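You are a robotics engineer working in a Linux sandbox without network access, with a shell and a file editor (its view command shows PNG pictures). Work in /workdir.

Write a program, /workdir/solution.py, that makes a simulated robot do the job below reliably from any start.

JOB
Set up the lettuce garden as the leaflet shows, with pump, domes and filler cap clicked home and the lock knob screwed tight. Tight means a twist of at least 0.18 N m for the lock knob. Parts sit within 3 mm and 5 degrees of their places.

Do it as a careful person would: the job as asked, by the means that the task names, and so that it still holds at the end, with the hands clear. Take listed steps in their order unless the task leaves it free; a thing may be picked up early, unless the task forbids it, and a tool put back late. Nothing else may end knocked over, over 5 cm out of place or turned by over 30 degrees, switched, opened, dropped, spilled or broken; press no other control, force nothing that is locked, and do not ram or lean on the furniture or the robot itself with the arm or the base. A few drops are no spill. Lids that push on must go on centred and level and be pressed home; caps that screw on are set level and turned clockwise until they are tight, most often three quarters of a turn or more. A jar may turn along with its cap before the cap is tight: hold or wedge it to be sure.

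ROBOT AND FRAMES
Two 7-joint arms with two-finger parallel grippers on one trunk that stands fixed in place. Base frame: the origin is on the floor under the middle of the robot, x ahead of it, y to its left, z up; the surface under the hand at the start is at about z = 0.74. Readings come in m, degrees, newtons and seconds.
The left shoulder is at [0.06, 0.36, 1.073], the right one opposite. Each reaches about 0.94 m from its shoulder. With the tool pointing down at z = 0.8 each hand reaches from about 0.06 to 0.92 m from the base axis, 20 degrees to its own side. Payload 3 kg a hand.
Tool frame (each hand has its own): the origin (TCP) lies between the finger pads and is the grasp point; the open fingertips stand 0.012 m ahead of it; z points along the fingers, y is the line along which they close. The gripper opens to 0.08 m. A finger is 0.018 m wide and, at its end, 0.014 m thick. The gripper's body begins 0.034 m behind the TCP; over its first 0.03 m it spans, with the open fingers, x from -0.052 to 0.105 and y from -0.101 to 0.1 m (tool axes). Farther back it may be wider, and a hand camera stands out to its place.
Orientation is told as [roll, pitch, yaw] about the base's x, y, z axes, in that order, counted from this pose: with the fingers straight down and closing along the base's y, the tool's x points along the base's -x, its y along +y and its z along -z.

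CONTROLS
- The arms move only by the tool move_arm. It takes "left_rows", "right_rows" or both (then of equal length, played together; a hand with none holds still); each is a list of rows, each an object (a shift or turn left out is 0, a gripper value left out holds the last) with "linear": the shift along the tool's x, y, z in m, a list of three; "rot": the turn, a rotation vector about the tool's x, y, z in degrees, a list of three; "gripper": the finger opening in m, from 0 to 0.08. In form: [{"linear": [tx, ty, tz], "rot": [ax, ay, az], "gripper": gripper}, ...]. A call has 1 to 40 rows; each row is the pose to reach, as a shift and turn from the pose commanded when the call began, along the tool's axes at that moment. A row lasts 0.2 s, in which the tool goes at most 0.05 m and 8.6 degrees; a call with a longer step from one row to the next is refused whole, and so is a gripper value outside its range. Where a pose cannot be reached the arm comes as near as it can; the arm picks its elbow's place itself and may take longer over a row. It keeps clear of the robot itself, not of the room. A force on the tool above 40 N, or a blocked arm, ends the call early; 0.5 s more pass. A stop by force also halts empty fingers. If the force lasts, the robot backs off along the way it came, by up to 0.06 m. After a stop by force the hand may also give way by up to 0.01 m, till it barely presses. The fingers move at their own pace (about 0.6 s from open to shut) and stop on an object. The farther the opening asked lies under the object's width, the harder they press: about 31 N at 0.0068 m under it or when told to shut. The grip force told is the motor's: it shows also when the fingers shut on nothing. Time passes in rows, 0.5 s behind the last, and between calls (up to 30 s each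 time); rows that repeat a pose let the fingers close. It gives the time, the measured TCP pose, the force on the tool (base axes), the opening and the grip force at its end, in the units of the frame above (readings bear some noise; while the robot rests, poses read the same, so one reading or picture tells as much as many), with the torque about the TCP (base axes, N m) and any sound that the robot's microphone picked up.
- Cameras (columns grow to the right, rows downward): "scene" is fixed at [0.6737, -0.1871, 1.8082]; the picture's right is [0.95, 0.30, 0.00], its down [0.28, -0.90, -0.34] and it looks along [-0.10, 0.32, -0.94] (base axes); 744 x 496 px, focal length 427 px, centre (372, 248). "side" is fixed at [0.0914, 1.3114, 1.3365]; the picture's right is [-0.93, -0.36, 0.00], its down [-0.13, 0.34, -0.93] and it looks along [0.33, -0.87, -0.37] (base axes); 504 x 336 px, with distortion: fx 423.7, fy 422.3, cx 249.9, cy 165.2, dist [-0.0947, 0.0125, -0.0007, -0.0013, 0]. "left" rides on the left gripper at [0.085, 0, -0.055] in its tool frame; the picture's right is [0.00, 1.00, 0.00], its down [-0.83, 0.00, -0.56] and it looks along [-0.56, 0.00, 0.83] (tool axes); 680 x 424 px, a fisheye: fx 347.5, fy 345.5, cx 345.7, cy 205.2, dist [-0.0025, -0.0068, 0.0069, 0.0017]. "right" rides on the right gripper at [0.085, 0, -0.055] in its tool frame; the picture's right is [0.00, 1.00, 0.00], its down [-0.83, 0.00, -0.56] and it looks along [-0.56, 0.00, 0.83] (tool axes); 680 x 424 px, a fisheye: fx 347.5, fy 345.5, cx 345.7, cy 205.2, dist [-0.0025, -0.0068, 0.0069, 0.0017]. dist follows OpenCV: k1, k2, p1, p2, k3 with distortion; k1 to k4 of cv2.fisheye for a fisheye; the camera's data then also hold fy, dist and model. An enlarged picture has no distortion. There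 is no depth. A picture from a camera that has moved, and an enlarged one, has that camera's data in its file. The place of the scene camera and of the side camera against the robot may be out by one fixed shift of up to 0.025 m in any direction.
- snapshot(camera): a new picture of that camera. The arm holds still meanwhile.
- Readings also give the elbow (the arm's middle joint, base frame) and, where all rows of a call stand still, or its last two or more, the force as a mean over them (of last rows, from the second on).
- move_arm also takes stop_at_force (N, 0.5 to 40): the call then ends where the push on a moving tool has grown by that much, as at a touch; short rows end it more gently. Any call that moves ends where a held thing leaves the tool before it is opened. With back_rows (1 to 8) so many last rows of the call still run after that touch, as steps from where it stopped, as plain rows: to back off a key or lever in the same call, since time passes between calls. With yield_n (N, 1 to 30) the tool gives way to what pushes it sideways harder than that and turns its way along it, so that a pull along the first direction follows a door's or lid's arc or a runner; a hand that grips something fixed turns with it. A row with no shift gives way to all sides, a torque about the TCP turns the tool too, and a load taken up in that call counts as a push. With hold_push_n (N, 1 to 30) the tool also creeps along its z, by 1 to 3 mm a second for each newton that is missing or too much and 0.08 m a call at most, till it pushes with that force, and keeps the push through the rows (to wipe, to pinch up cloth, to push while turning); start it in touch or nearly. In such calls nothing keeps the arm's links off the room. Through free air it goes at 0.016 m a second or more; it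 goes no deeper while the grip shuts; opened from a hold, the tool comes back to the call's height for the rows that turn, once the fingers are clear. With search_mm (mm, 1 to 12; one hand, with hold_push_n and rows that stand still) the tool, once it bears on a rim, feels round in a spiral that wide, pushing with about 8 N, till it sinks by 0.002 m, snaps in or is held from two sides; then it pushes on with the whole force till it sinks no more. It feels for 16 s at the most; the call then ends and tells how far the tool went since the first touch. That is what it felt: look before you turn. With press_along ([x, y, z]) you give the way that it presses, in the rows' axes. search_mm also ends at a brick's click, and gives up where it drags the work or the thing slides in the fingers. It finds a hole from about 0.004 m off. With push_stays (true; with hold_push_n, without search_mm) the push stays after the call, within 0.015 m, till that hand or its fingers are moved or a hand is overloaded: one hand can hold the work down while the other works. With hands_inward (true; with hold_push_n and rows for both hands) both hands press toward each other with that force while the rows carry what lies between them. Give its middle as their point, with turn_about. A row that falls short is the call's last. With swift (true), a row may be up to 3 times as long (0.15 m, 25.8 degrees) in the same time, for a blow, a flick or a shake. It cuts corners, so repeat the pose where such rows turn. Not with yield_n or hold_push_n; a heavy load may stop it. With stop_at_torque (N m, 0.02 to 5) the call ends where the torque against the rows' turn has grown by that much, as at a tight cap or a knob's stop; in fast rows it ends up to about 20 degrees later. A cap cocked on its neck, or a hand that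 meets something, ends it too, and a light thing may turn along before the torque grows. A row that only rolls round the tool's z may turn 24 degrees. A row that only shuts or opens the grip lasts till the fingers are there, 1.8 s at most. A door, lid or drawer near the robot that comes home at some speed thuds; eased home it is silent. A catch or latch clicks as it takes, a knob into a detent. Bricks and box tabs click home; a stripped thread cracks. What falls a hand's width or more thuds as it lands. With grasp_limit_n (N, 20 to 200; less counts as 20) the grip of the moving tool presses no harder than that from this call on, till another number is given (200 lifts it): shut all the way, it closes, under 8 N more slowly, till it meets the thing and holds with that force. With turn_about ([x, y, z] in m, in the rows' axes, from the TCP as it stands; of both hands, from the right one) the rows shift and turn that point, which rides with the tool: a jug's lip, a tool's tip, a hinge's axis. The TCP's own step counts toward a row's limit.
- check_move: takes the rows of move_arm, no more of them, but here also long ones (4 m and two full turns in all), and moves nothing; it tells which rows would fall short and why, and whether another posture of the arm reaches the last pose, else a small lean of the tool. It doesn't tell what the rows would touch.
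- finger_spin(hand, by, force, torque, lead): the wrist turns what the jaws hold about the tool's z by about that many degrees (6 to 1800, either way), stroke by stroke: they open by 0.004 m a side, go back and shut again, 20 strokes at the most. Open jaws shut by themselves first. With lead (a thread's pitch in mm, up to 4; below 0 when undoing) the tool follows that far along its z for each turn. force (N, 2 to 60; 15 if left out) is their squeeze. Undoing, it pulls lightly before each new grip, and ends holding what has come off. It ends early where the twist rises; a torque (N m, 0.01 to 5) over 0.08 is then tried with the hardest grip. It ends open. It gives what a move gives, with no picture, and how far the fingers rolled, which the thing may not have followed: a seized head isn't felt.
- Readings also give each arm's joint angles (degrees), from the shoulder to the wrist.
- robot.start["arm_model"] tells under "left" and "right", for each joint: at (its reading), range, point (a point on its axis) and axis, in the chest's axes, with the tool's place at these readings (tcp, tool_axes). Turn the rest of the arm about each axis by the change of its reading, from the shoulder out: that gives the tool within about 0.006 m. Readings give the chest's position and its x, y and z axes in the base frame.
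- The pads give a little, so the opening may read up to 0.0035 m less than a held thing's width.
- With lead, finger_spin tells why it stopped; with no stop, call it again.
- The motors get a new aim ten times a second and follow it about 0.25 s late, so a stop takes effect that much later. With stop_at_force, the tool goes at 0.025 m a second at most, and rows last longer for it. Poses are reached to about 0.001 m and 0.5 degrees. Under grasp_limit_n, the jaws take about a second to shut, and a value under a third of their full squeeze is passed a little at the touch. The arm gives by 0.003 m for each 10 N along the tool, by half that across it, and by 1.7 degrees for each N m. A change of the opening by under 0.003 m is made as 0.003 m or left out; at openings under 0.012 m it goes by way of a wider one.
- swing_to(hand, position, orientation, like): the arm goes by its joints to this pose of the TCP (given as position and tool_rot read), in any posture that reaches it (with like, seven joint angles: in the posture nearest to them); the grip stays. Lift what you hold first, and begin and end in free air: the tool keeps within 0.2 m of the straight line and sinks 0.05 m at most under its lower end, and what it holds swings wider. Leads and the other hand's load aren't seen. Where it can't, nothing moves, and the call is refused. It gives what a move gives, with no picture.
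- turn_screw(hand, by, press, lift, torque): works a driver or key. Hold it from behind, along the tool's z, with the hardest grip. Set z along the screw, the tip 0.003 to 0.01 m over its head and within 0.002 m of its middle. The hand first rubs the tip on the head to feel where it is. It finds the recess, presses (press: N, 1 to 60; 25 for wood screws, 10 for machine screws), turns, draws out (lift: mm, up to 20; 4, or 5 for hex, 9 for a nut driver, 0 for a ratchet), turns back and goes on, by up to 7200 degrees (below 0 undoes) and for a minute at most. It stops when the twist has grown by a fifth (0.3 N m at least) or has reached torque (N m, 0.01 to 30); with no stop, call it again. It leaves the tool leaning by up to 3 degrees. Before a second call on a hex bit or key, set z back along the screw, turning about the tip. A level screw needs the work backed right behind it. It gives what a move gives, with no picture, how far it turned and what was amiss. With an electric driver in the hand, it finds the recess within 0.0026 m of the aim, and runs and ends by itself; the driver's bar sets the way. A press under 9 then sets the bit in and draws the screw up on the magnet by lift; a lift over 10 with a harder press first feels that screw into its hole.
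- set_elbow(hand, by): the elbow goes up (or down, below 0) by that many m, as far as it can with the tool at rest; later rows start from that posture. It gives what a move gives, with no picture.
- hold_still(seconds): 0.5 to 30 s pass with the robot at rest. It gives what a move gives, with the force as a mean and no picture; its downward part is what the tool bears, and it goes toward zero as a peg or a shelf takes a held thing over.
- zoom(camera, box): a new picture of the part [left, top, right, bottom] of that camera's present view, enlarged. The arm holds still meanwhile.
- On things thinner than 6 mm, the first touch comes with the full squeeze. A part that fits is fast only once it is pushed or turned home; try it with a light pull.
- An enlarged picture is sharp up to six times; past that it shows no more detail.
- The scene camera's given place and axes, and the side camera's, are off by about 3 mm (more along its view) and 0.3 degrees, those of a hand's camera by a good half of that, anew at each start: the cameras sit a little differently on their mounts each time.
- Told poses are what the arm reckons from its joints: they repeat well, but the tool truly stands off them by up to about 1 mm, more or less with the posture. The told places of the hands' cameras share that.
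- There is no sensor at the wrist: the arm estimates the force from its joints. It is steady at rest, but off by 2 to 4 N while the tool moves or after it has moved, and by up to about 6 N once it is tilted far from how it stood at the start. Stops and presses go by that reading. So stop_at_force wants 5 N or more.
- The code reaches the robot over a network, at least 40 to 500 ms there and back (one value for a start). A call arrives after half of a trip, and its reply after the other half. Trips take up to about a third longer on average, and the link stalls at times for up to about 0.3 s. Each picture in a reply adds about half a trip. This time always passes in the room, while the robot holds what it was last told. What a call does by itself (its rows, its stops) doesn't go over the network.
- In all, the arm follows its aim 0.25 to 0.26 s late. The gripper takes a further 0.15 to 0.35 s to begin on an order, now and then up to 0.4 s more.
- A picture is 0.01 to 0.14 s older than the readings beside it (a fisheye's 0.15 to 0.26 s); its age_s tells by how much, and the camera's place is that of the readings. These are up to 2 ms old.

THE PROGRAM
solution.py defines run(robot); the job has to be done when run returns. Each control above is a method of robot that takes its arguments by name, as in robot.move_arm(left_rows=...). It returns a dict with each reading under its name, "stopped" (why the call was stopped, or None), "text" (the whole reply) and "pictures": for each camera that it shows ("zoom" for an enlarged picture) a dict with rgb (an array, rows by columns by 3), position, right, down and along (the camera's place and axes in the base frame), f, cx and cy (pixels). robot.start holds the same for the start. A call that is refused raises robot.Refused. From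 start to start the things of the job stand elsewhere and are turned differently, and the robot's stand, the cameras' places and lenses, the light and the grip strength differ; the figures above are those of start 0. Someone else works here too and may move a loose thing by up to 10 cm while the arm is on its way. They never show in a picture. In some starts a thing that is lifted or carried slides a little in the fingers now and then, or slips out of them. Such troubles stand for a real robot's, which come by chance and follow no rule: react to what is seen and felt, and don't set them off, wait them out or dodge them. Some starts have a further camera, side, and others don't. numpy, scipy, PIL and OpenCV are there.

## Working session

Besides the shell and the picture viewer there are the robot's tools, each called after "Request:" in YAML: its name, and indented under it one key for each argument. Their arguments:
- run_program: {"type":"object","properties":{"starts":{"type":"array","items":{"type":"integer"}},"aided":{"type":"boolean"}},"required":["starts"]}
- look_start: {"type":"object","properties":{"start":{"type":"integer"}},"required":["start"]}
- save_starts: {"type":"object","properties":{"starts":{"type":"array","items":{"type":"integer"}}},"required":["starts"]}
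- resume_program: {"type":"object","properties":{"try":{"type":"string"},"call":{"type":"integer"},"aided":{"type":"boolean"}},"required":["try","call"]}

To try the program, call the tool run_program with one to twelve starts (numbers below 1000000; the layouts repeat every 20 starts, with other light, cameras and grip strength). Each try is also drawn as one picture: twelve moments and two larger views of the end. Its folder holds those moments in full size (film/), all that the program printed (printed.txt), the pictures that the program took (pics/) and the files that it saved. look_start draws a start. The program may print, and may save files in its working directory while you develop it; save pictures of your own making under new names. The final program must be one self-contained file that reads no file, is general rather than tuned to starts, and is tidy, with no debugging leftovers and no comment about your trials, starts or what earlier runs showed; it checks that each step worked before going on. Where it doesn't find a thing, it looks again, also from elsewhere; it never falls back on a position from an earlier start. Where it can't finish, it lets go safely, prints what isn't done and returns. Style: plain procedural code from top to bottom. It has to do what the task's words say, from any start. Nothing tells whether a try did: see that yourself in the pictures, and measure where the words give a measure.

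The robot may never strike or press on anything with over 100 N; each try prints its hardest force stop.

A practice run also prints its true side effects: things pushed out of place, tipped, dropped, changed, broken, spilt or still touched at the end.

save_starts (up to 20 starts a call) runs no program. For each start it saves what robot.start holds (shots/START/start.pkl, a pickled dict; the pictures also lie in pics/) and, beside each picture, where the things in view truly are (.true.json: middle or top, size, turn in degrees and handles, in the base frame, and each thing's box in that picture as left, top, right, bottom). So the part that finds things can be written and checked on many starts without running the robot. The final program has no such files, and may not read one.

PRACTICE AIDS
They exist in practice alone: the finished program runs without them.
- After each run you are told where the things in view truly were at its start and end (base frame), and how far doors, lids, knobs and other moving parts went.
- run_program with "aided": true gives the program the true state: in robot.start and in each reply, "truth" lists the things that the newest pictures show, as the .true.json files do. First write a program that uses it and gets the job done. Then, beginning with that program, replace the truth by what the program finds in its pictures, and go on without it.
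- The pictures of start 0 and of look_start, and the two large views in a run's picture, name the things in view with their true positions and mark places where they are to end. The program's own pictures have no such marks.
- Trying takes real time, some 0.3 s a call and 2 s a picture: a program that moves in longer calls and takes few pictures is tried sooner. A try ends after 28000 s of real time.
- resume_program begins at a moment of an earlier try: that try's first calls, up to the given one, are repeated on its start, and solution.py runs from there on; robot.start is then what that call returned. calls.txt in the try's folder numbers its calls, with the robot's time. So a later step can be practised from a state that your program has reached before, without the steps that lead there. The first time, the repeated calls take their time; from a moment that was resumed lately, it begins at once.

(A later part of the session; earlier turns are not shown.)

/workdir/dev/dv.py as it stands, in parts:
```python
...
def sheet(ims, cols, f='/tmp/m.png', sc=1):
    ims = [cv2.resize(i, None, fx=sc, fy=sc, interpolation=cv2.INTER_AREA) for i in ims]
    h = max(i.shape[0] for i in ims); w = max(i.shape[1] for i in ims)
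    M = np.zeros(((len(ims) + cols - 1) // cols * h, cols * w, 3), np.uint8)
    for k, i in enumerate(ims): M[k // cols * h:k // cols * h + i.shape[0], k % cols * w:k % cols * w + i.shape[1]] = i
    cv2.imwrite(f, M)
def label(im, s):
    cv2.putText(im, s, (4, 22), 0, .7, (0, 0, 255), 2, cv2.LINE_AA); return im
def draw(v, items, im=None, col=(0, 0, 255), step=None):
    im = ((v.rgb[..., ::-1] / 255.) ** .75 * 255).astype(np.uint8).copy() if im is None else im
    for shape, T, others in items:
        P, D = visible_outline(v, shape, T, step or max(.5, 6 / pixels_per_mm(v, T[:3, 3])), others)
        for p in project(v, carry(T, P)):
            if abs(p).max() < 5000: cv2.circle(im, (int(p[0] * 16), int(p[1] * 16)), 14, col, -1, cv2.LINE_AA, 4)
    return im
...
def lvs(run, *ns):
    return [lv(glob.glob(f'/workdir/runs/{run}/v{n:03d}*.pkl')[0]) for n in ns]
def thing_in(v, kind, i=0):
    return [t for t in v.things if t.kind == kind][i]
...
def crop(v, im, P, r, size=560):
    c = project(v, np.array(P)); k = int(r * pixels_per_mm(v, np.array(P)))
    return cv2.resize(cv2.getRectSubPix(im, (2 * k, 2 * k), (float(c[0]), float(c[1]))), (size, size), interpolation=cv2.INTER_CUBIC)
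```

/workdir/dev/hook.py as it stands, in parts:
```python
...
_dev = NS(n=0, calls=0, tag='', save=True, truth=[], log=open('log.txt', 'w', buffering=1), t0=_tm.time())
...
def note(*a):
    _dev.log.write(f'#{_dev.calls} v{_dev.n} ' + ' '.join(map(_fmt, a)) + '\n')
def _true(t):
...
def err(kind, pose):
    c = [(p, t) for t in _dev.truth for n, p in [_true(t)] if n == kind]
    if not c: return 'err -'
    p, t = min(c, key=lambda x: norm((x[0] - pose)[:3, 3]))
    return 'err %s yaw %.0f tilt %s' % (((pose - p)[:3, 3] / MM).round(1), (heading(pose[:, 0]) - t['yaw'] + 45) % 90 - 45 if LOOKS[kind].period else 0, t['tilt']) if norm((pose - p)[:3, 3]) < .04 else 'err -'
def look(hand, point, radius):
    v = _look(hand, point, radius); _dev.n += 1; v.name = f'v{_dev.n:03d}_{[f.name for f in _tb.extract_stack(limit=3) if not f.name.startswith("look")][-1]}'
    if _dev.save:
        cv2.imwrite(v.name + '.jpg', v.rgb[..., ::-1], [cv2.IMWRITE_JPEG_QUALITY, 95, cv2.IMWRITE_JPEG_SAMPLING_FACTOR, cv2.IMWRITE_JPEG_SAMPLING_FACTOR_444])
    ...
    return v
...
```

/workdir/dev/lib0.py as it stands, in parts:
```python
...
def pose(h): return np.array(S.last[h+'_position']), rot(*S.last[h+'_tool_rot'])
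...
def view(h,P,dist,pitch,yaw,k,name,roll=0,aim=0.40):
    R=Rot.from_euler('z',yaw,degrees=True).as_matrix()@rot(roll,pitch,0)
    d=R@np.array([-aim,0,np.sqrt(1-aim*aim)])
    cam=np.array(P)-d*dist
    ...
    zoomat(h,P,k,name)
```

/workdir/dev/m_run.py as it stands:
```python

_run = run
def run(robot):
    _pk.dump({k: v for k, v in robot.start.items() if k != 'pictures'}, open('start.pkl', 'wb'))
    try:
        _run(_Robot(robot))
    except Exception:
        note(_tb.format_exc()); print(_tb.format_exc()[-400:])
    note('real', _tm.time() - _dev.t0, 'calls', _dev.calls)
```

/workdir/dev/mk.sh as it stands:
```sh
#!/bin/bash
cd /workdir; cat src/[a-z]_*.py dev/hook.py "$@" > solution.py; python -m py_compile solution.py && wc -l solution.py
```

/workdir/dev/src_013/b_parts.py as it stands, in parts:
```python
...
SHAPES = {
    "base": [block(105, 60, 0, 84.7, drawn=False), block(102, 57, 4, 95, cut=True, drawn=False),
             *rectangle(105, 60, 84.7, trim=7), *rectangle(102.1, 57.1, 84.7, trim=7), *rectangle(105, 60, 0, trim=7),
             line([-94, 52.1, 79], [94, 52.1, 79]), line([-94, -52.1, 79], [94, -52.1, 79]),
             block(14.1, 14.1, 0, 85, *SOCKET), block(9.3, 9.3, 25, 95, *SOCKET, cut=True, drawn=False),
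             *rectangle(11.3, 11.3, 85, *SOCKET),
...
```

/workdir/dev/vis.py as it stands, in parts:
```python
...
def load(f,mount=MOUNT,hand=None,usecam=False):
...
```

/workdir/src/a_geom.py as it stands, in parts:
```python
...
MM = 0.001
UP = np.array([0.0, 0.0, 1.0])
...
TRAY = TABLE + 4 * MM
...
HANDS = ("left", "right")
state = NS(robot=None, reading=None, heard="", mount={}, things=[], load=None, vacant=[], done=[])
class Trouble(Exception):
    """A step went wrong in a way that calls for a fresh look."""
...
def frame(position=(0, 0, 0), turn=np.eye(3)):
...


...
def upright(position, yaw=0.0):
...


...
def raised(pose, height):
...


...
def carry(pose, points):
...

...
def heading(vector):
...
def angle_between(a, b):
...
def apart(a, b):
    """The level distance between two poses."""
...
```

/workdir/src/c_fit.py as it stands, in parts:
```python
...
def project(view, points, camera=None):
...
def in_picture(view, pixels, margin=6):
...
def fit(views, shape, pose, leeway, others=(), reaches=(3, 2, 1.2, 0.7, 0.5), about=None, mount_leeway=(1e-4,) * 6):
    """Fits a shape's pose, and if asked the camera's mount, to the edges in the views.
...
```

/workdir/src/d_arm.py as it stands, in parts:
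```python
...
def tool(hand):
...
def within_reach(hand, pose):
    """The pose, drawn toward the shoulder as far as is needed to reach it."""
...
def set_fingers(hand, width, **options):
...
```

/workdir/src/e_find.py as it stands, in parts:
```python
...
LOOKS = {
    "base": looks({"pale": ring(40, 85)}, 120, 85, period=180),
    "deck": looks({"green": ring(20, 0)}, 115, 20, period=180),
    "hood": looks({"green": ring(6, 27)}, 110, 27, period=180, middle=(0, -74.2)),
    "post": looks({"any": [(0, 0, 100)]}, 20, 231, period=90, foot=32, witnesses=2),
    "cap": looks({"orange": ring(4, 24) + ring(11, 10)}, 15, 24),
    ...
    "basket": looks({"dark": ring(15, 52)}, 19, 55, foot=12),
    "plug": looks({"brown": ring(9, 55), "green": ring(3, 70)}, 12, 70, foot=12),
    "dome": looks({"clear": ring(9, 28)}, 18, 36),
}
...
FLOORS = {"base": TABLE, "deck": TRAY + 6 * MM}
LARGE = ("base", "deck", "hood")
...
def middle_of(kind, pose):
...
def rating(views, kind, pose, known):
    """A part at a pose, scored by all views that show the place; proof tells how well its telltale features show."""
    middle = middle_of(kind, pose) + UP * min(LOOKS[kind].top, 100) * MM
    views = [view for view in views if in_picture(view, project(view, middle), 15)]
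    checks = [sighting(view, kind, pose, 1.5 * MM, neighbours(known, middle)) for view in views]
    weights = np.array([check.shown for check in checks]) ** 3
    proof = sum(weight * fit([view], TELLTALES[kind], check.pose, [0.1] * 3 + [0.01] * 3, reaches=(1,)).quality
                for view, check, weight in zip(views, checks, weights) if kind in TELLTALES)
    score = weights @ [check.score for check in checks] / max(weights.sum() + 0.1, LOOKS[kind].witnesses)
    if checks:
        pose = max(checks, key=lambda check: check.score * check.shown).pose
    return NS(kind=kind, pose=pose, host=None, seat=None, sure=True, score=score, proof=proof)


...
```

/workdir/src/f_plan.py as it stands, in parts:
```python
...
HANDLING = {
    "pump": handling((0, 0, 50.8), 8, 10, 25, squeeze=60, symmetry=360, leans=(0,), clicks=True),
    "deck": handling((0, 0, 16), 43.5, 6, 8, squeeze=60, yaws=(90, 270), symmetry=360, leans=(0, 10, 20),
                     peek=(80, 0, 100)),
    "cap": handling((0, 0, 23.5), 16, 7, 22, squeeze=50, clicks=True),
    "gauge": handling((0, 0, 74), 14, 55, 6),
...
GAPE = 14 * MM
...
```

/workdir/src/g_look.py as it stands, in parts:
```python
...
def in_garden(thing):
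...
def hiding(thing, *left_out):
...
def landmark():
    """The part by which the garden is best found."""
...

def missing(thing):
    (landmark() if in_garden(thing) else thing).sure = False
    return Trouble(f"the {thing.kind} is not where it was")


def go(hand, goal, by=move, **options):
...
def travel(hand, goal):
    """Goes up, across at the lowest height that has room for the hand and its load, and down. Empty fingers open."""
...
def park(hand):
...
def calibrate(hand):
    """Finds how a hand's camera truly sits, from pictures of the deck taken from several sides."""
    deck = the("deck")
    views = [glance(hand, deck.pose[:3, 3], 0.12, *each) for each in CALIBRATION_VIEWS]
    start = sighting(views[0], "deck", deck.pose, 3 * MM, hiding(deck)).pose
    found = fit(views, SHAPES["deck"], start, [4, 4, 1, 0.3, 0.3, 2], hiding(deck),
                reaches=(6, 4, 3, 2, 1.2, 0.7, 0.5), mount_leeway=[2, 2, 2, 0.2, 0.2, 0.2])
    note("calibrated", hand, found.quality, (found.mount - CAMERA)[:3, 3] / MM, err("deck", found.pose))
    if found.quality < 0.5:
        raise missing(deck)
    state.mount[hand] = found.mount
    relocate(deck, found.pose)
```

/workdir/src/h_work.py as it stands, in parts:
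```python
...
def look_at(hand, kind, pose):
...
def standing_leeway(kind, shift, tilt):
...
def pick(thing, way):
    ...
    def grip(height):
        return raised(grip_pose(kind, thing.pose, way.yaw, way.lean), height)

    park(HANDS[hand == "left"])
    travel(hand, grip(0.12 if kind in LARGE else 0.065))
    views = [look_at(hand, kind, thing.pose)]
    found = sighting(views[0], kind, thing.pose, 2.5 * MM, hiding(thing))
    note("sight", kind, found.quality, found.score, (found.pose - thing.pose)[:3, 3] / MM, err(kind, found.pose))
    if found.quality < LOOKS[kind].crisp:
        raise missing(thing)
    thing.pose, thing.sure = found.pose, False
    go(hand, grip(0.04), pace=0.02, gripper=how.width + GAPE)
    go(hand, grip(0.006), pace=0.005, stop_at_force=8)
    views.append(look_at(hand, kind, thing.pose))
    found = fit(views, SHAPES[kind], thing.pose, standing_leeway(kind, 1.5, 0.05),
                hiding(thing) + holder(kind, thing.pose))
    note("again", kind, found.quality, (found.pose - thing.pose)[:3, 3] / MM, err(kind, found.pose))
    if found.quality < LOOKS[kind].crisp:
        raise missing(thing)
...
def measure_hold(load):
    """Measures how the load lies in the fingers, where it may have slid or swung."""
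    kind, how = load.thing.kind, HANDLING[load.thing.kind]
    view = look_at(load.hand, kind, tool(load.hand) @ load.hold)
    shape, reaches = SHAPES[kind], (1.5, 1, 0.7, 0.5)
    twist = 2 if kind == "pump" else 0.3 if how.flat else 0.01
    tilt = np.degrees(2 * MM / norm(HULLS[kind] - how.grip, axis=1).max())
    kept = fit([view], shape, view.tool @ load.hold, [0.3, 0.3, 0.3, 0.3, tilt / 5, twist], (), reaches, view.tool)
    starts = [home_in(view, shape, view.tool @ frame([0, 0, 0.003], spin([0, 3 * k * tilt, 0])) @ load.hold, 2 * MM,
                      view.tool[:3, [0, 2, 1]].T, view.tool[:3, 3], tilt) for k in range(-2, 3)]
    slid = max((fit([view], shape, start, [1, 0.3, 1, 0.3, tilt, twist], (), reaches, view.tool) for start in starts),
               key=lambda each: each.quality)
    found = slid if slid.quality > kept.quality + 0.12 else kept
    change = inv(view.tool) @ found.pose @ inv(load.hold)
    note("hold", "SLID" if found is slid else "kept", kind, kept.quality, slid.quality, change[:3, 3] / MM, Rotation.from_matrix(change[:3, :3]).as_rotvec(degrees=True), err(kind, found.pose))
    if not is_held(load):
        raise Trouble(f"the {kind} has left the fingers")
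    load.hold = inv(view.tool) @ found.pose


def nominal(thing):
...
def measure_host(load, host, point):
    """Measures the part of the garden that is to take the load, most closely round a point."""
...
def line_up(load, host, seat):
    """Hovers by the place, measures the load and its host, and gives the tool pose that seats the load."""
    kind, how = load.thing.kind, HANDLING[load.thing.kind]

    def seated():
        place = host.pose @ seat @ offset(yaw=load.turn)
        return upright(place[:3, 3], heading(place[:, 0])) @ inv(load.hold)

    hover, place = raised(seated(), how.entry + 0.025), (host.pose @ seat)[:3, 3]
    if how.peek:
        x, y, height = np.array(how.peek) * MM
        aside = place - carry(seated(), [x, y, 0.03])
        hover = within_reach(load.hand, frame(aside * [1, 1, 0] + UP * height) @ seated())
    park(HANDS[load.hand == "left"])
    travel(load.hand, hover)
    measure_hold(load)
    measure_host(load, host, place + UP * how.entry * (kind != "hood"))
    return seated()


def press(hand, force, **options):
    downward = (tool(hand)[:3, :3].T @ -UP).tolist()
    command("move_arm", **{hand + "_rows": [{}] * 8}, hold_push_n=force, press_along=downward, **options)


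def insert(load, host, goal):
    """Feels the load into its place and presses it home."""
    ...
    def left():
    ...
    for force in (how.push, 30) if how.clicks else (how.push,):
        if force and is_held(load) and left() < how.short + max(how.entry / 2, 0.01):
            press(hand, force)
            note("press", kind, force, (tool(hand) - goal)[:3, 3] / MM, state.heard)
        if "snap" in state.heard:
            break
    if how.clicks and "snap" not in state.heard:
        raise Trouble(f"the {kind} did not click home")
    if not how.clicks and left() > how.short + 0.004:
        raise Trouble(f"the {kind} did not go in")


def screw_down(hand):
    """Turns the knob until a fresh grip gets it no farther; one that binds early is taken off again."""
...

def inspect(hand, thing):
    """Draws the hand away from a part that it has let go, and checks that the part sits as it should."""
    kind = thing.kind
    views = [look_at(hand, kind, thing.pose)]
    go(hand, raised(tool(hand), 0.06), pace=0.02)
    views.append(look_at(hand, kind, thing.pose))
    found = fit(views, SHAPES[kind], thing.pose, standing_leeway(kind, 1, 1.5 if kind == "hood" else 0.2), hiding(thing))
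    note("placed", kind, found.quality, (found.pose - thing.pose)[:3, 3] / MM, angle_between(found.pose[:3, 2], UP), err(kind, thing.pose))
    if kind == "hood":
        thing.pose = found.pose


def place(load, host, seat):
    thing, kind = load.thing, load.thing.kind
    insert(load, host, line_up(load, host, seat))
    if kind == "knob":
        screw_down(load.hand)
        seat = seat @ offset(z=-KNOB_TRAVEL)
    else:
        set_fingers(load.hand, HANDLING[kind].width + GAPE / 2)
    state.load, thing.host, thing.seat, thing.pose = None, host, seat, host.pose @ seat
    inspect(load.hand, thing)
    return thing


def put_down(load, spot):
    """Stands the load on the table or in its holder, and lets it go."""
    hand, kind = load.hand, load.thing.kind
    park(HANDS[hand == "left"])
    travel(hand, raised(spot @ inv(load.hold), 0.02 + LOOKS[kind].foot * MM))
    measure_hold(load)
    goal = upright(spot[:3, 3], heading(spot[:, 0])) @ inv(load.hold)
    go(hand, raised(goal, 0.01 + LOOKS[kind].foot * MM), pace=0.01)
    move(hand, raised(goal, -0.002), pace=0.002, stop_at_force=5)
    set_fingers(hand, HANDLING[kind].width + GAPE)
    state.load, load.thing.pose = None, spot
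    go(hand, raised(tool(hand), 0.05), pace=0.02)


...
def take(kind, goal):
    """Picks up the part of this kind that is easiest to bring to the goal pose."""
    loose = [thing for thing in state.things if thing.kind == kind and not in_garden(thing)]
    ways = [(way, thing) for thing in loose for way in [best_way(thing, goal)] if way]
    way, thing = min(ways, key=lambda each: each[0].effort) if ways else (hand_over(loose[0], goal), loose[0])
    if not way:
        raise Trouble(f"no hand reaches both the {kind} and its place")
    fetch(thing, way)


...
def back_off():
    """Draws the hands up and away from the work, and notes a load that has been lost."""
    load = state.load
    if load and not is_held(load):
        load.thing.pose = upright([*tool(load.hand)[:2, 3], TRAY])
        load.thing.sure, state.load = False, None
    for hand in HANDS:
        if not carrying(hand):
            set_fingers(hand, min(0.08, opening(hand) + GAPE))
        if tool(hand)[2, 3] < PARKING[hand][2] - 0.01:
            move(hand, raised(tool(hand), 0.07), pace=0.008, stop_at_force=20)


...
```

View /tmp/m.png

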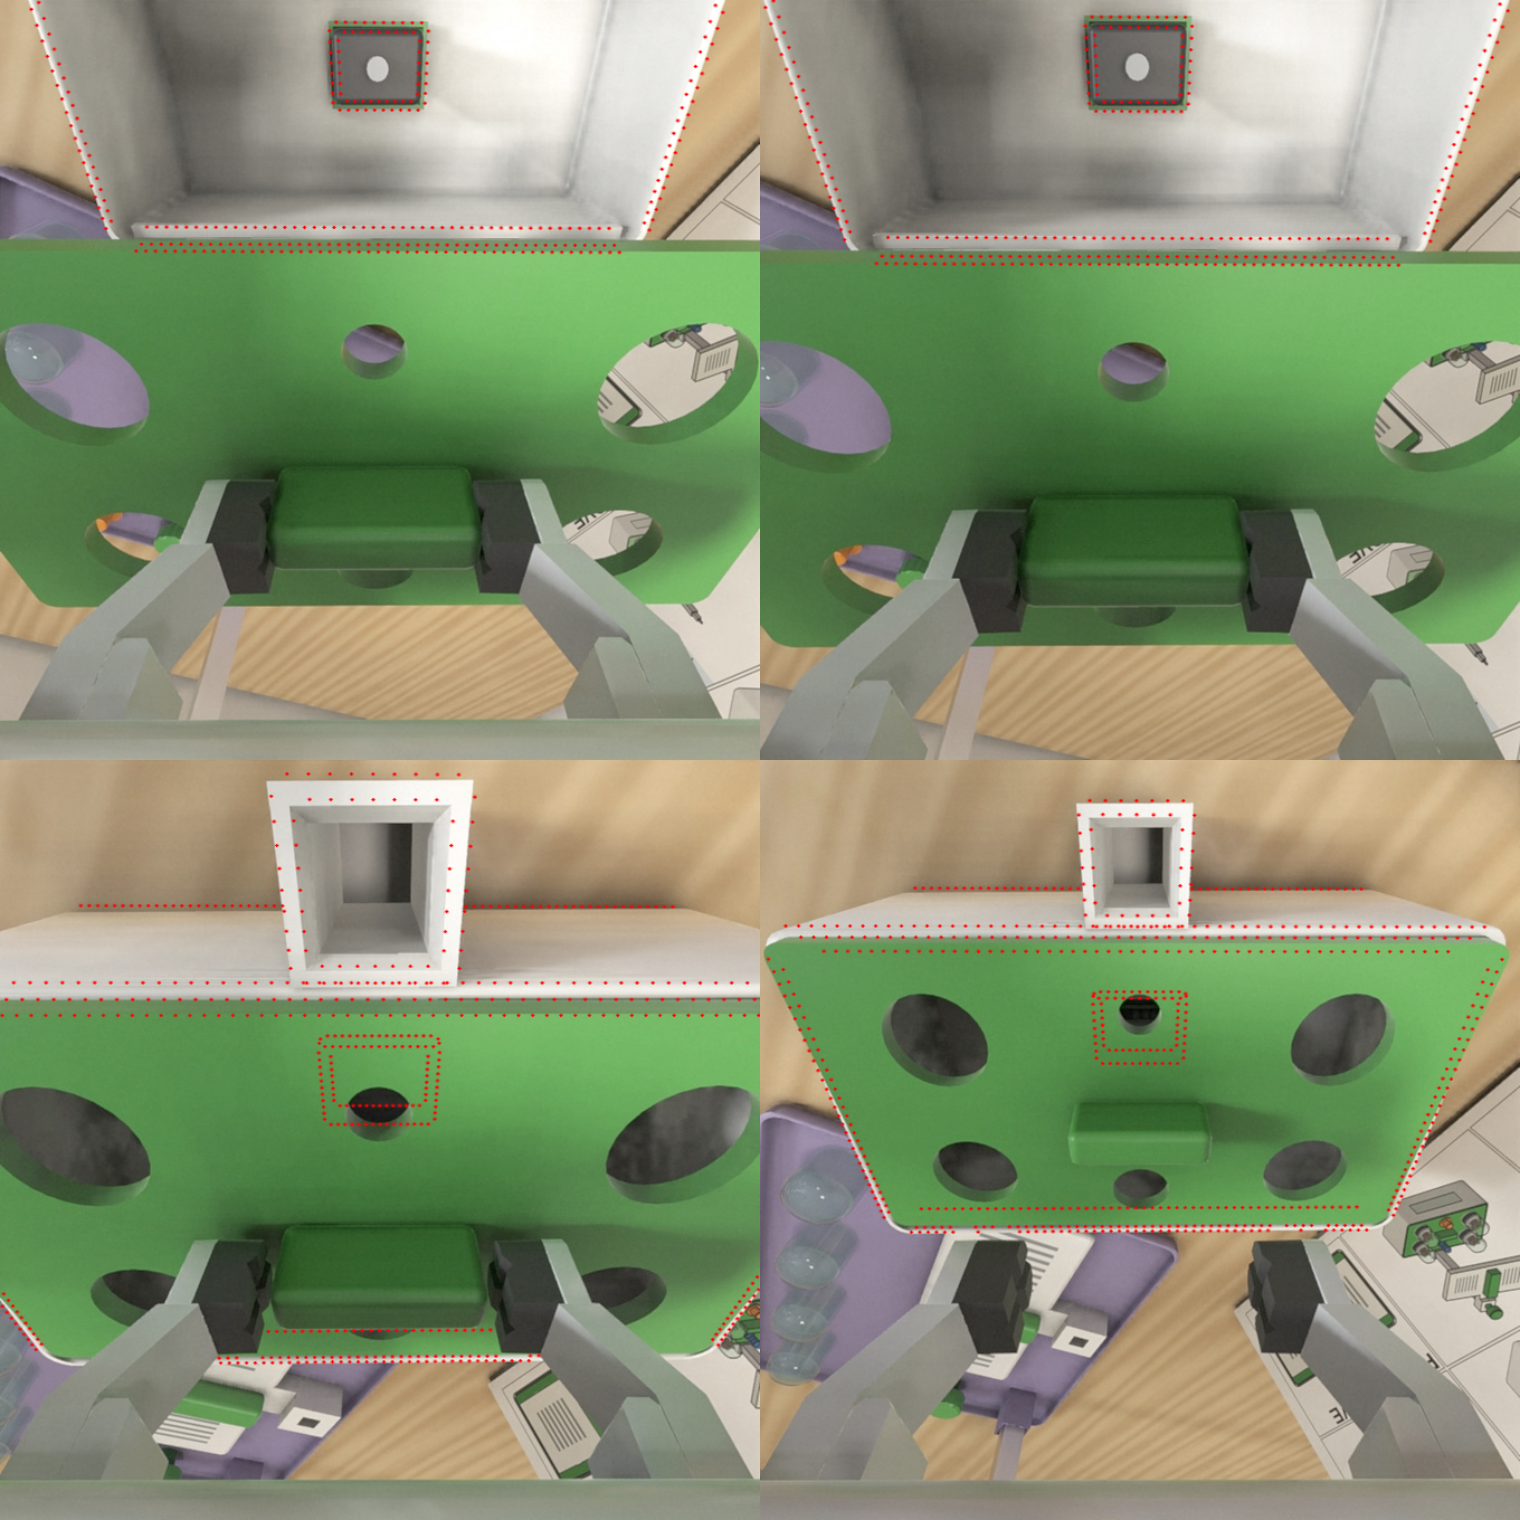

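```bash
cd /workdir; grep -E '^   \.(110) ' runs/018_start66/log.txt | sed -E 's/.*STOP/STOP/' ; grep -E '^   \.(627) ' runs/018_start60/log.txt | sed -E 's/.*STOP/STOP/'; grep -l "left the tool" runs/*/log.txt runs/*/printed.txt; ls runs/018_start60 | grep -v '^v'; cat runs/018_start60/printed.txt | cut -c1-300 | tail; python - <<'E'
import re,glob
for f in glob.glob('/workdir/runs/018*/log.txt'):
    E=[]
    for l in open(f):
        m=re.search(r'E=\[([^\]]*)\]',l)
        if m: E.append([float(x) for x in m.group(1).split(',')])
    print(f, min(e[1] for e in E), max(e[1] for e in E), min(e[0] for e in E))
E
cat > /tmp/a.py <<'E'
exec(open('/workdir/dev/dv.py').read())
ims=[]
for v in lvs('018_start60',138,140,141,22):
    k='base' if 'host' in v.name else 'hood'
    im=draw(v,[(SHAPES[k],thing_in(v,k).pose,())])
    ims.append(cv2.resize(im,(600,600)))
sheet(ims,2)
E
OMP_NUM_THREADS=1 python /tmp/a.py
```

```text
STOP=stopped in row 7 (left hand): the held thing left the tool; the commanded pose is now the measured one | stopped in row 7 (left hand): the held thing left the tool; the commanded pose is now the measured one
STOP=stopped in row 4 (left hand): the held thing left the tool; the commanded pose is now the measured one | stopped in row 4 (left hand): the held thing left the tool; the commanded pose is now the measured one
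runs/018_start60/log.txt
runs/018_start66/log.txt
runs/018_start60/printed.txt
runs/018_start66/printed.txt
calls.txt
film
film.png
log.txt
pics
printed.txt
solution.py
start.pkl
At the pump: the base is not where it was.
At the hood: the left arm was stopped: stopped in row 4 (left hand): the held thing left the tool; the commanded pose is now the measured one.
The lettuce garden is set up.
/workdir/runs/018_start66/log.txt -0.3979 0.3871 -0.101
/workdir/runs/018_start60/log.txt -0.4012 0.4261 -0.101
```

View /tmp/m.png

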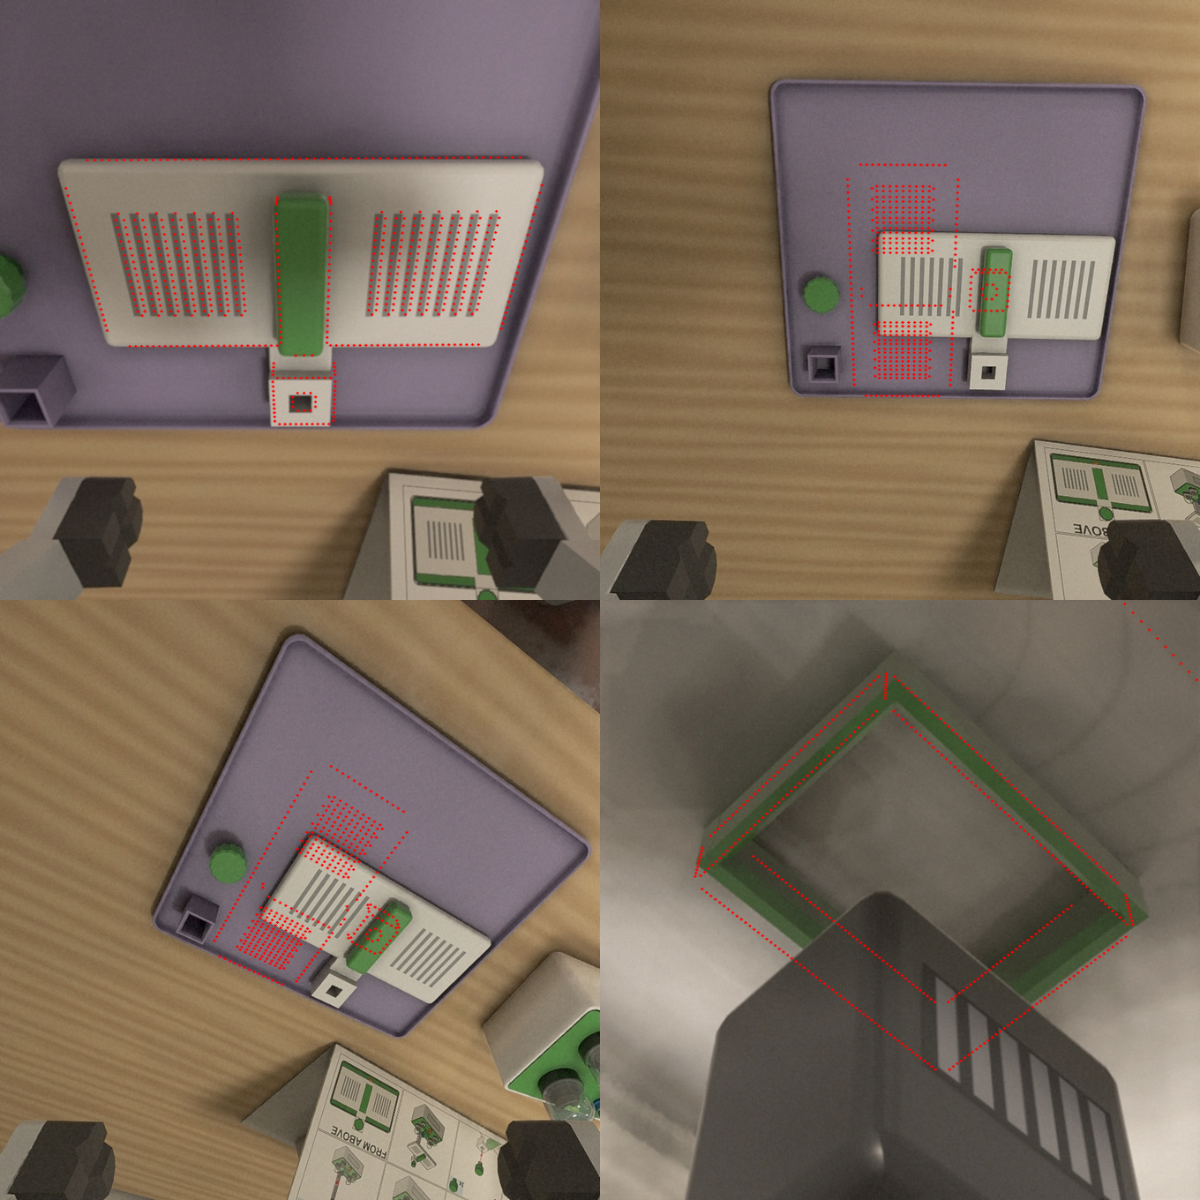

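```bash
cd /workdir; grep -n '"pump"' dev/src_013/*.py dev/g_work_old.py | cut -c1-220; ls runs; grep -h "water pump" runs/0*/printed.txt | head -3; ls runs/018_start60/*.jpg | sed -n 1,24p | xargs -n1 basename | tr '\n' ' '; cat > /tmp/a.py <<'E'
exec(open('/workdir/dev/dv.py').read())
ims=[]
for run in ('018_start60','018_start66'):
  for v in lvs(run,13,14,15,16,17,18,19,20):
    p=thing_in(v,'pump').pose if v.load is None else v.tool@v.load.hold
    im=draw(v,[])
    if in_picture(v,project(v,p[:3,3])):
        c=crop(v,im,p[:3,3]+UP*.02,40,300); ims.append(label(c,'%s %.0f'%(v.name[:4],heading(carry(inv(p),v.camera[:3,3])))))
sheet(ims,5)
E
OMP_NUM_THREADS=1 python /tmp/a.py
```

```text
dev/src_013/b_parts.py:46:    "pump": [block(18, 13, 0, 38, fillet=2.9), lathe([(4, 38), (4, 48)], [1])],
dev/src_013/e_find.py:22:    "pump": looks({"dark": ring(9, 36)}, 22, 48, period=180),
dev/src_013/f_plan.py:16:    "pump": handling((0, 0, 50.8), 8, 10, 25, squeeze=60, symmetry=360, leans=(0,)),
dev/src_013/g_work.py:102:    twist = 2 if kind == "pump" else 0.3 if how.flat else 0.01
dev/src_013/g_work.py:238:    install("pump", base, offset(z=5))
dev/g_work_old.py:102:    twist = 2 if kind == "pump" else 0.3 if how.flat else 0.01
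dev/g_work_old.py:238:    install("pump", base, offset(z=5))
002_start3
003_start4
004_start0
005_start0
006_start0
007_start2
008_start13
008_start22
008_start4
008_start7
009_start4
010_start4
011_start0
011_start1
011_start13
011_start14
011_start15
011_start19
011_start6
011_start9
012_start4
012_start5
012_start7
013_start21
013_start23
013_start26
013_start28
013_start29
013_start30
013_start32
013_start35
014_start30
015_start40
015_start42
015_start43
015_start47
015_start52
015_start54
015_start56
015_start57
015_start58
015_start59
016_start58
017_start58
018_start60
018_start66
[{'name': 'garden base', 'centre': [0.634, 0.02, 0.782], 'size': [0.21, 0.148, 0.085], 'yaw': 169.0, 'tilt': 0, 'foot_top_z': [0.74, 0.825]}, {'name': 'grow deck', 'centre': [0.712, 0.315, 0.757], 'size': [0.203, 0.113, 0.026], 'yaw': -90.0, 'tilt': 0, 'foot_top_z': [0.744, 0.77]}, {'name': 'water gauge', 'centre': [0.675, 0.175, 0.785], 'size': [0.019, 0.019, 0.083], 'yaw': -90.0, 'tilt': 0, 'foot_top_z': [0.744, 0.827]}, {'name': 'grow basket', 'centre': [0.612, 0.387, 0.771], 'size': [0.038, 0.036, 0.055], 'yaw': -90.0, 'tilt': 0, 'foot_top_z': [0.744, 0.799]}, {'name': 'seed plug', 'centre': [0.553, 0.387, 0.774], 'size': [0.022, 0.022, 0.06], 'yaw': -90.0, 'tilt': 0, 'foot_top_z': [0.744, 0.804]}, {'name': 'grow basket', 'centre': [0.612, 0.319, 0.771], 'size': [0.038, 0.036, 0.055], 'yaw': -90.0, 'tilt': 0, 'foot_top_z': [0.744, 0.799]}, {'name': 'seed plug', 'centre': [0.553, 0.319, 0.774], 'size': [0.022, 0.022, 0.06], 'yaw': -90.0, 'tilt': 0, 'foot_top_z': [0.744, 0.804]}, {'name': 'grow basket', 'centre': [0.612, 0.251, 0.771], 'size': [0.038, 0.036, 0.055], 'yaw': -90.0, 'tilt': 0, 'foot_top_z': [0.744, 0.799]}, {'name': 'seed plug', 'centre': [0.553, 0.251, 0.774], 'size': [0.022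, 0.022, 0.06], 'yaw': -90.0, 'tilt': 0, 'foot_top_z': [0.744, 0.804]}, {'name': 'grow basket', 'centre': [0.612, 0.183, 0.771], 'size': [0.038, 0.036, 0.055], 'yaw': -90.0, 'tilt': 0, 'foot_top_z': [0.744, 0.799]}, {'name': 'seed plug', 'centre': [0.553, 0.183, 0.774], 'size': [0.022, 0.022, 0.06], 'yaw': -90.0, 'tilt': 0, 'foot_top_z': [0.744, 0.804]}, {'name': 'lamp post', 'centre': [0.73, -0.447, 0.859], 'size': [0.018, 0.018, 0.231], 'yaw': -95.0, 'tilt': 0, 'foot_top_z': [0.744, 0.975]}, {'name': 'lamp hood', 'centre': [0.697, -0.302, 0.757], 'size': [0.2, 0.135, 0.027], 'yaw': -95.0, 'tilt': 0, 'foot_top_z': [0.744, 0.771]}, {'name': 'water pump', 'centre': [0.74, 0.175, 0.768], 'size': [0.036, 0.026, 0.048], 'yaw': -90.0, 'tilt': 0, 'foot_top_z': [0.744, 0.792]}, {'name': 'grow dome', 'centre': [0.535, -0.117, 0.758], 'size': [0.036, 0.035, 0.036], 'yaw': -31.0, 'tilt': 0, 'foot_top_z': [0.74, 0.776]}, {'name': 'grow dome', 'centre': [0.563, -0.277, 0.762], 'size': [0.036, 0.035, 0.036], 'yaw': -95.0, 'tilt': 0, 'foot_top_z': [0.744, 0.78]}]
v001_glance.jpg v002_glance.jpg v003_glance.jpg v004_glance.jpg v005_glance.jpg v006_glance.jpg v007_glance.jpg v008_glance.jpg v009_glance.jpg v010_glance.jpg v011_glance.jpg v012_glance.jpg v013_glance.jpg v014_glance.jpg v015_glance.jpg v016_glance.jpg v017_glance.jpg v018_pick.jpg v019_pick.jpg v020_measure_hold.jpg v021_measure_host.jpg v022_measure_host.jpg v023_glance.jpg v024_glance.jpg 
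```

View /tmp/m.png

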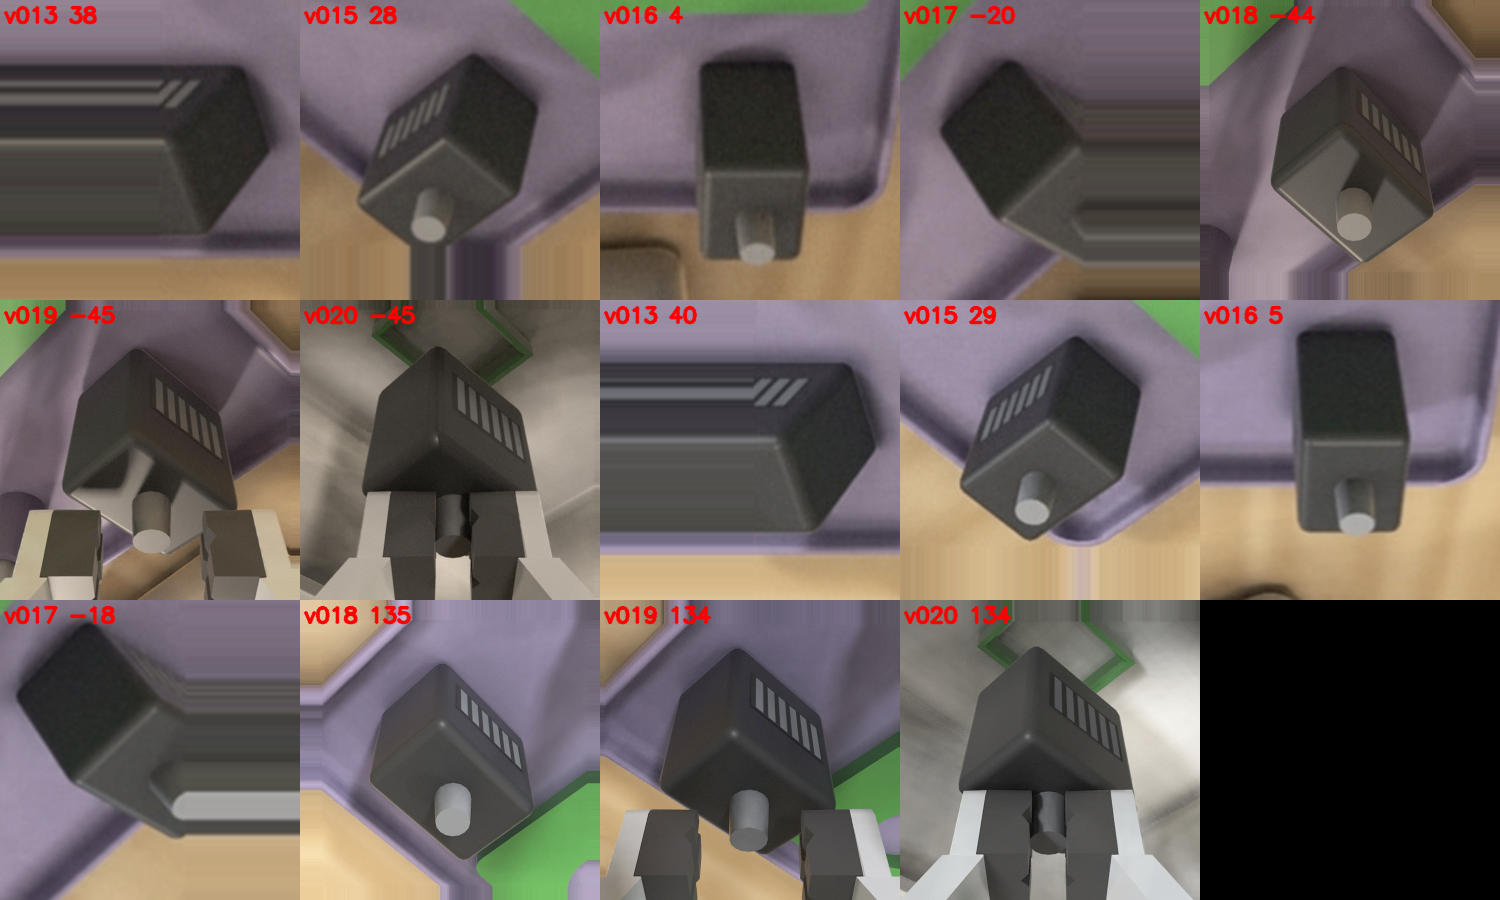

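```bash
cd /workdir; cat > dev/ed.py <<'E'
def sub(f, a, b):
    f = '/workdir/' + f; s = open(f).read(); assert s.count(a) == 1, (s.count(a), a); open(f, 'w').write(s.replace(a, b))
def between(f, a, z, b):
    f = '/workdir/' + f; s = open(f).read(); i = s.index(a); j = s.index(z, i + 1); open(f, 'w').write(s[:i] + b + s[j:])
E
python - <<'E'
exec(open('/workdir/dev/ed.py').read())
sub('src/e_find.py', '120, 85, period=180),', '120, 85, period=180, crisp=0.38),')
sub('src/e_find.py', '12, 70, foot=12),', '12, 70, foot=12, crisp=0.38),')
sub('src/e_find.py', '18, 36),', '18, 36, crisp=0.38),')
sub('src/e_find.py', 'sure=True, score=score', 'sure=True, doubts=0, score=score')
sub('src/f_plan.py', 'squeeze=60, symmetry=360, leans=(0,), clicks=True', 'squeeze=60, symmetry=180, leans=(0,), clicks=True')
sub('src/g_look.py', '''def missing(thing):
    (landmark() if in_garden(thing) else thing).sure = False
    return Trouble(f"the {thing.kind} is not where it was")
''', '''def confirm(thing, found):
    """Demands a good fit; a little less so of a thing that has been looked for and found again."""
    if found.quality < LOOKS[thing.kind].crisp * max(1 - 0.12 * thing.doubts, 0.6):
        thing.doubts += 1
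        (landmark() if in_garden(thing) else thing).sure = False
        raise Trouble(f"the {thing.kind} is not where it was")
''')
sub('src/g_look.py', '''    if found.quality < 0.5:
        raise missing(deck)
''', '''    confirm(deck, found)
''')
sub('src/h_work.py', '''    if found.quality < LOOKS[kind].crisp:
        raise missing(thing)
    thing.pose, thing.sure''', '''    confirm(thing, found)
    thing.pose, thing.sure''')
sub('src/h_work.py', '''    if found.quality < LOOKS[kind].crisp:
        raise missing(thing)
''', '''    confirm(thing, found)
''')
sub('src/h_work.py', '''    if found.quality < LOOKS[kind].crisp:
        raise missing(host)
''', '''    confirm(host, found)
''')
sub('src/h_work.py', '''    load.hold = inv(view.tool) @ found.pose
''', '''    load.hold = inv(view.tool) @ found.pose
    return found.quality
''')
between('src/h_work.py', '    hover, place = raised(seated(), how.entry + 0.025)', 'def press', '''    def measure():
        if measure_hold(load) < 0.3:
            raise Trouble(f"the {kind} lies askew in the fingers")
        measure_host(load, host, (host.pose @ seat)[:3, 3] + UP * how.entry * (kind != "hood"))

    hover = raised(seated(), how.entry + 0.025)
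    if how.peek:
        x, y, height = np.array(how.peek) * MM
        aside = (host.pose @ seat)[:3, 3] - carry(seated(), [x, y, 0.03])
        hover = within_reach(load.hand, frame(aside * [1, 1, 0] + UP * height) @ seated())
    park(HANDS[load.hand == "left"])
    travel(load.hand, hover)
    measure()
    if kind == "deck":
        go(load.hand, raised(seated(), how.entry + 0.015), pace=0.02)
        measure()
    return seated()


''')
sub('src/h_work.py', '''    if not how.clicks and left() > how.short + 0.004:
''', '''    if not how.clicks and left() > how.short + (0.002 if kind == "deck" else 0.004):
''')
between('src/h_work.py', 'def inspect(', 'def put_down', '''def inspect(hand, thing):
    """Draws the hand away from a part that it has let go, and checks that the part has gone all the way down."""
    kind, tilt = thing.kind, 1.5 if thing.kind in LARGE else 0.2
    views = [look_at(hand, kind, thing.pose)]
    go(hand, raised(tool(hand), 0.06), pace=0.02)
    views.append(look_at(hand, kind, thing.pose))
    fits = [fit(views, SHAPES[kind], raised(thing.pose, height), standing_leeway(kind, 1, tilt), hiding(thing))
            for height in np.arange(0, min(HANDLING[kind].entry, 0.02), 0.004)]
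    found = max(fits, key=lambda each: each.quality + 0.1 * (each is fits[0]))
    proud = (middle_of(kind, found.pose) - middle_of(kind, thing.pose))[2]
    note("placed", kind, found.quality, (found.pose - thing.pose)[:3, 3] / MM, angle_between(found.pose[:3, 2], UP), np.array([each.quality for each in fits]), err(kind, thing.pose))
    if found.quality < 0.2 or proud > (0.002 if kind == "deck" else 0.004):
        thing.host, thing.pose, thing.sure = None, found.pose, found.quality >= 0.2
        raise Trouble(f"the {kind} does not sit in its place")
    if kind == "hood":
        thing.pose = found.pose


def place(load, host, seat):
    """Seats the load and lets it go. A click or the knob's twist shows that it is home, or else a look."""
    hand, thing, kind = load.hand, load.thing, load.thing.kind
    insert(load, host, line_up(load, host, seat))
    if kind == "knob":
        screw_down(hand)
    else:
        set_fingers(hand, HANDLING[kind].width + GAPE / 2)
    state.load, thing.host, thing.seat, thing.pose = None, host, seat, host.pose @ seat
    if HANDLING[kind].clicks or kind == "knob":
        go(hand, raised(tool(hand), 0.06), pace=0.02)
    else:
        inspect(hand, thing)
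    return thing


''')
sub('src/h_work.py', '''    ways = [(way, thing) for thing in loose''', '''    loose = [thing for thing in loose if apart(thing.pose, goal) < 0.01] or loose
    ways = [(way, thing) for thing in loose''')
sub('src/h_work.py', '''        load.thing.pose = upright([*tool(load.hand)[:2, 3], TRAY])
        load.thing.sure, state.load = False, None
''', '''        lost = tool(load.hand) @ load.hold
        load.thing.pose = upright([*lost[:2, 3], FLOORS.get(load.thing.kind, TRAY)], heading(lost[:, 0]))
        load.thing.sure, state.load = False, None
''')
sub('dev/hook.py', "f'#{_dev.calls} v{_dev.n} '", "f'#{_dev.calls} v{_dev.n} c{_tm.process_time():.0f} '")
E
dev/mk.sh dev/m_run.py; cat > dev/rep.py <<'E'
"""short report of runs: troubles and outliers"""
import sys, re, glob, os
for d in sys.argv[1:]:
    L = open(d + '/log.txt').read().split('\n'); N = [l for l in L if l and not l.startswith('   .')]
    E = [[float(x) for x in m.group(1).split(',')] for l in L for m in [re.search(r'E=\[([^\]]*)\]', l)] if m]
    q = {}
    for l in N:
        w = l.split()
        if len(w) > 5 and w[3] in ('sight', 'again', 'host', 'placed'): q.setdefault((w[3], w[4]), []).append(float(w[5]))
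    low = ' '.join(f'{a}.{k}={min(v):.2f}' for (a, k), v in q.items() if min(v) < (0.33 if k == 'knob' or (a, k) == ('placed', 'plug') else 0.47))
    print('==', os.path.basename(d), N[-1][:60], 'Ey %.3f' % min(e[1] for e in E), 'thud' * any('thud' in l for l in L), low)
    for l in N:
        if re.search(r'TROUBLE|SLID|STOPPED|search|seek|swing|Error|survey \{\'|press \w+ 30|lying', l) or l.startswith(' '): print('  ', l[:150])
E
python dev/rep.py runs/018*
```

```text
1370 solution.py
== 018_start60 #733 v157 real 1.01e+03 calls 733 Ey -0.401  
   #87 v22 TROUBLE pump the base is not where it was
   #99 v24 seek base 2 0.786 [-3.04 -1.    1.1 ] err [ 0.7  1.6 -0.7] yaw -0 tilt 0
   #627 v139 TROUBLE hood the left arm was stopped: stopped in row 4 (left hand): the held thing left the tool; the commanded pose is now the measured on
   #641 v141 seek hood 2 0.932 [73.08  4.35  0.54] err [2.3 1.3 0.5] yaw -0 tilt 0
== 018_start66 #350 v76 real 497 calls 350 Ey -0.398  
   #110 v26 TROUBLE deck the left arm was stopped: stopped in row 7 (left hand): the held thing left the tool; the commanded pose is now the measured one
   #122 v28 seek deck 2 0.907 [-0.81  1.17  5.57] err [-0.2  0.9 -0.4] yaw -0 tilt 0
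   #142 v32 entry deck STOPPED [-0.14  0.04  3.3 ]
   #191 v44 TROUBLE cap the deck is not where it was
   #203 v46 seek deck 2 0.707 [-0.09  0.85 -0.05] err [0.4 0.8 3.4] yaw 0 tilt 3
   #213 v49 TROUBLE cap the deck is not where it was
   #225 v51 seek deck 2 0.692 [-0.21  0.45 -0.16] err [0.2 1.2 3.2] yaw -0 tilt 3
   #231 v52 hold SLID cap 0.41 0.856 [-0.15  0.    3.7 ] [0.34 0.06 0.01] err -
   #235 v54 TROUBLE cap the deck is not where it was
   #256 v57 seek deck 2 0.731 [ 0.41 -0.42 -0.02] err [0.6 0.8 3.2] yaw 0 tilt 3
   #262 v58 TROUBLE cap the cap is not where it was
   #273 v60 seek cap 2 0.818 [-29.93  48.07  -1.28] err -
   #293 v65 TROUBLE cap the deck is not where it was
   #305 v67 seek deck 2 0.724 [-0.17  0.12 -0.09] err [0.4 0.9 3.1] yaw 0 tilt 3
   #315 v70 TROUBLE cap the deck is not where it was
   #327 v72 seek deck 2 0.731 [ 0.07  0.53 -0.21] err [0.5 1.4 2.9] yaw -0 tilt 3
   #337 v75 TROUBLE cap the deck is not where it was
```

Request:
run_program:
  starts: [66,61,62,63,64,65,67,78]
  aided: true

```text
start 66: the simulator could not run this start; take another

start 61: the simulator could not run this start; take another

start 62: the simulator could not run this start; take another

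start 63: the simulator could not run this start; take another

start 64: the simulator could not run this start; take another

start 65: the simulator could not run this start; take another

start 67: the simulator could not run this start; take another

start 78: the simulator could not run this start; take another
```

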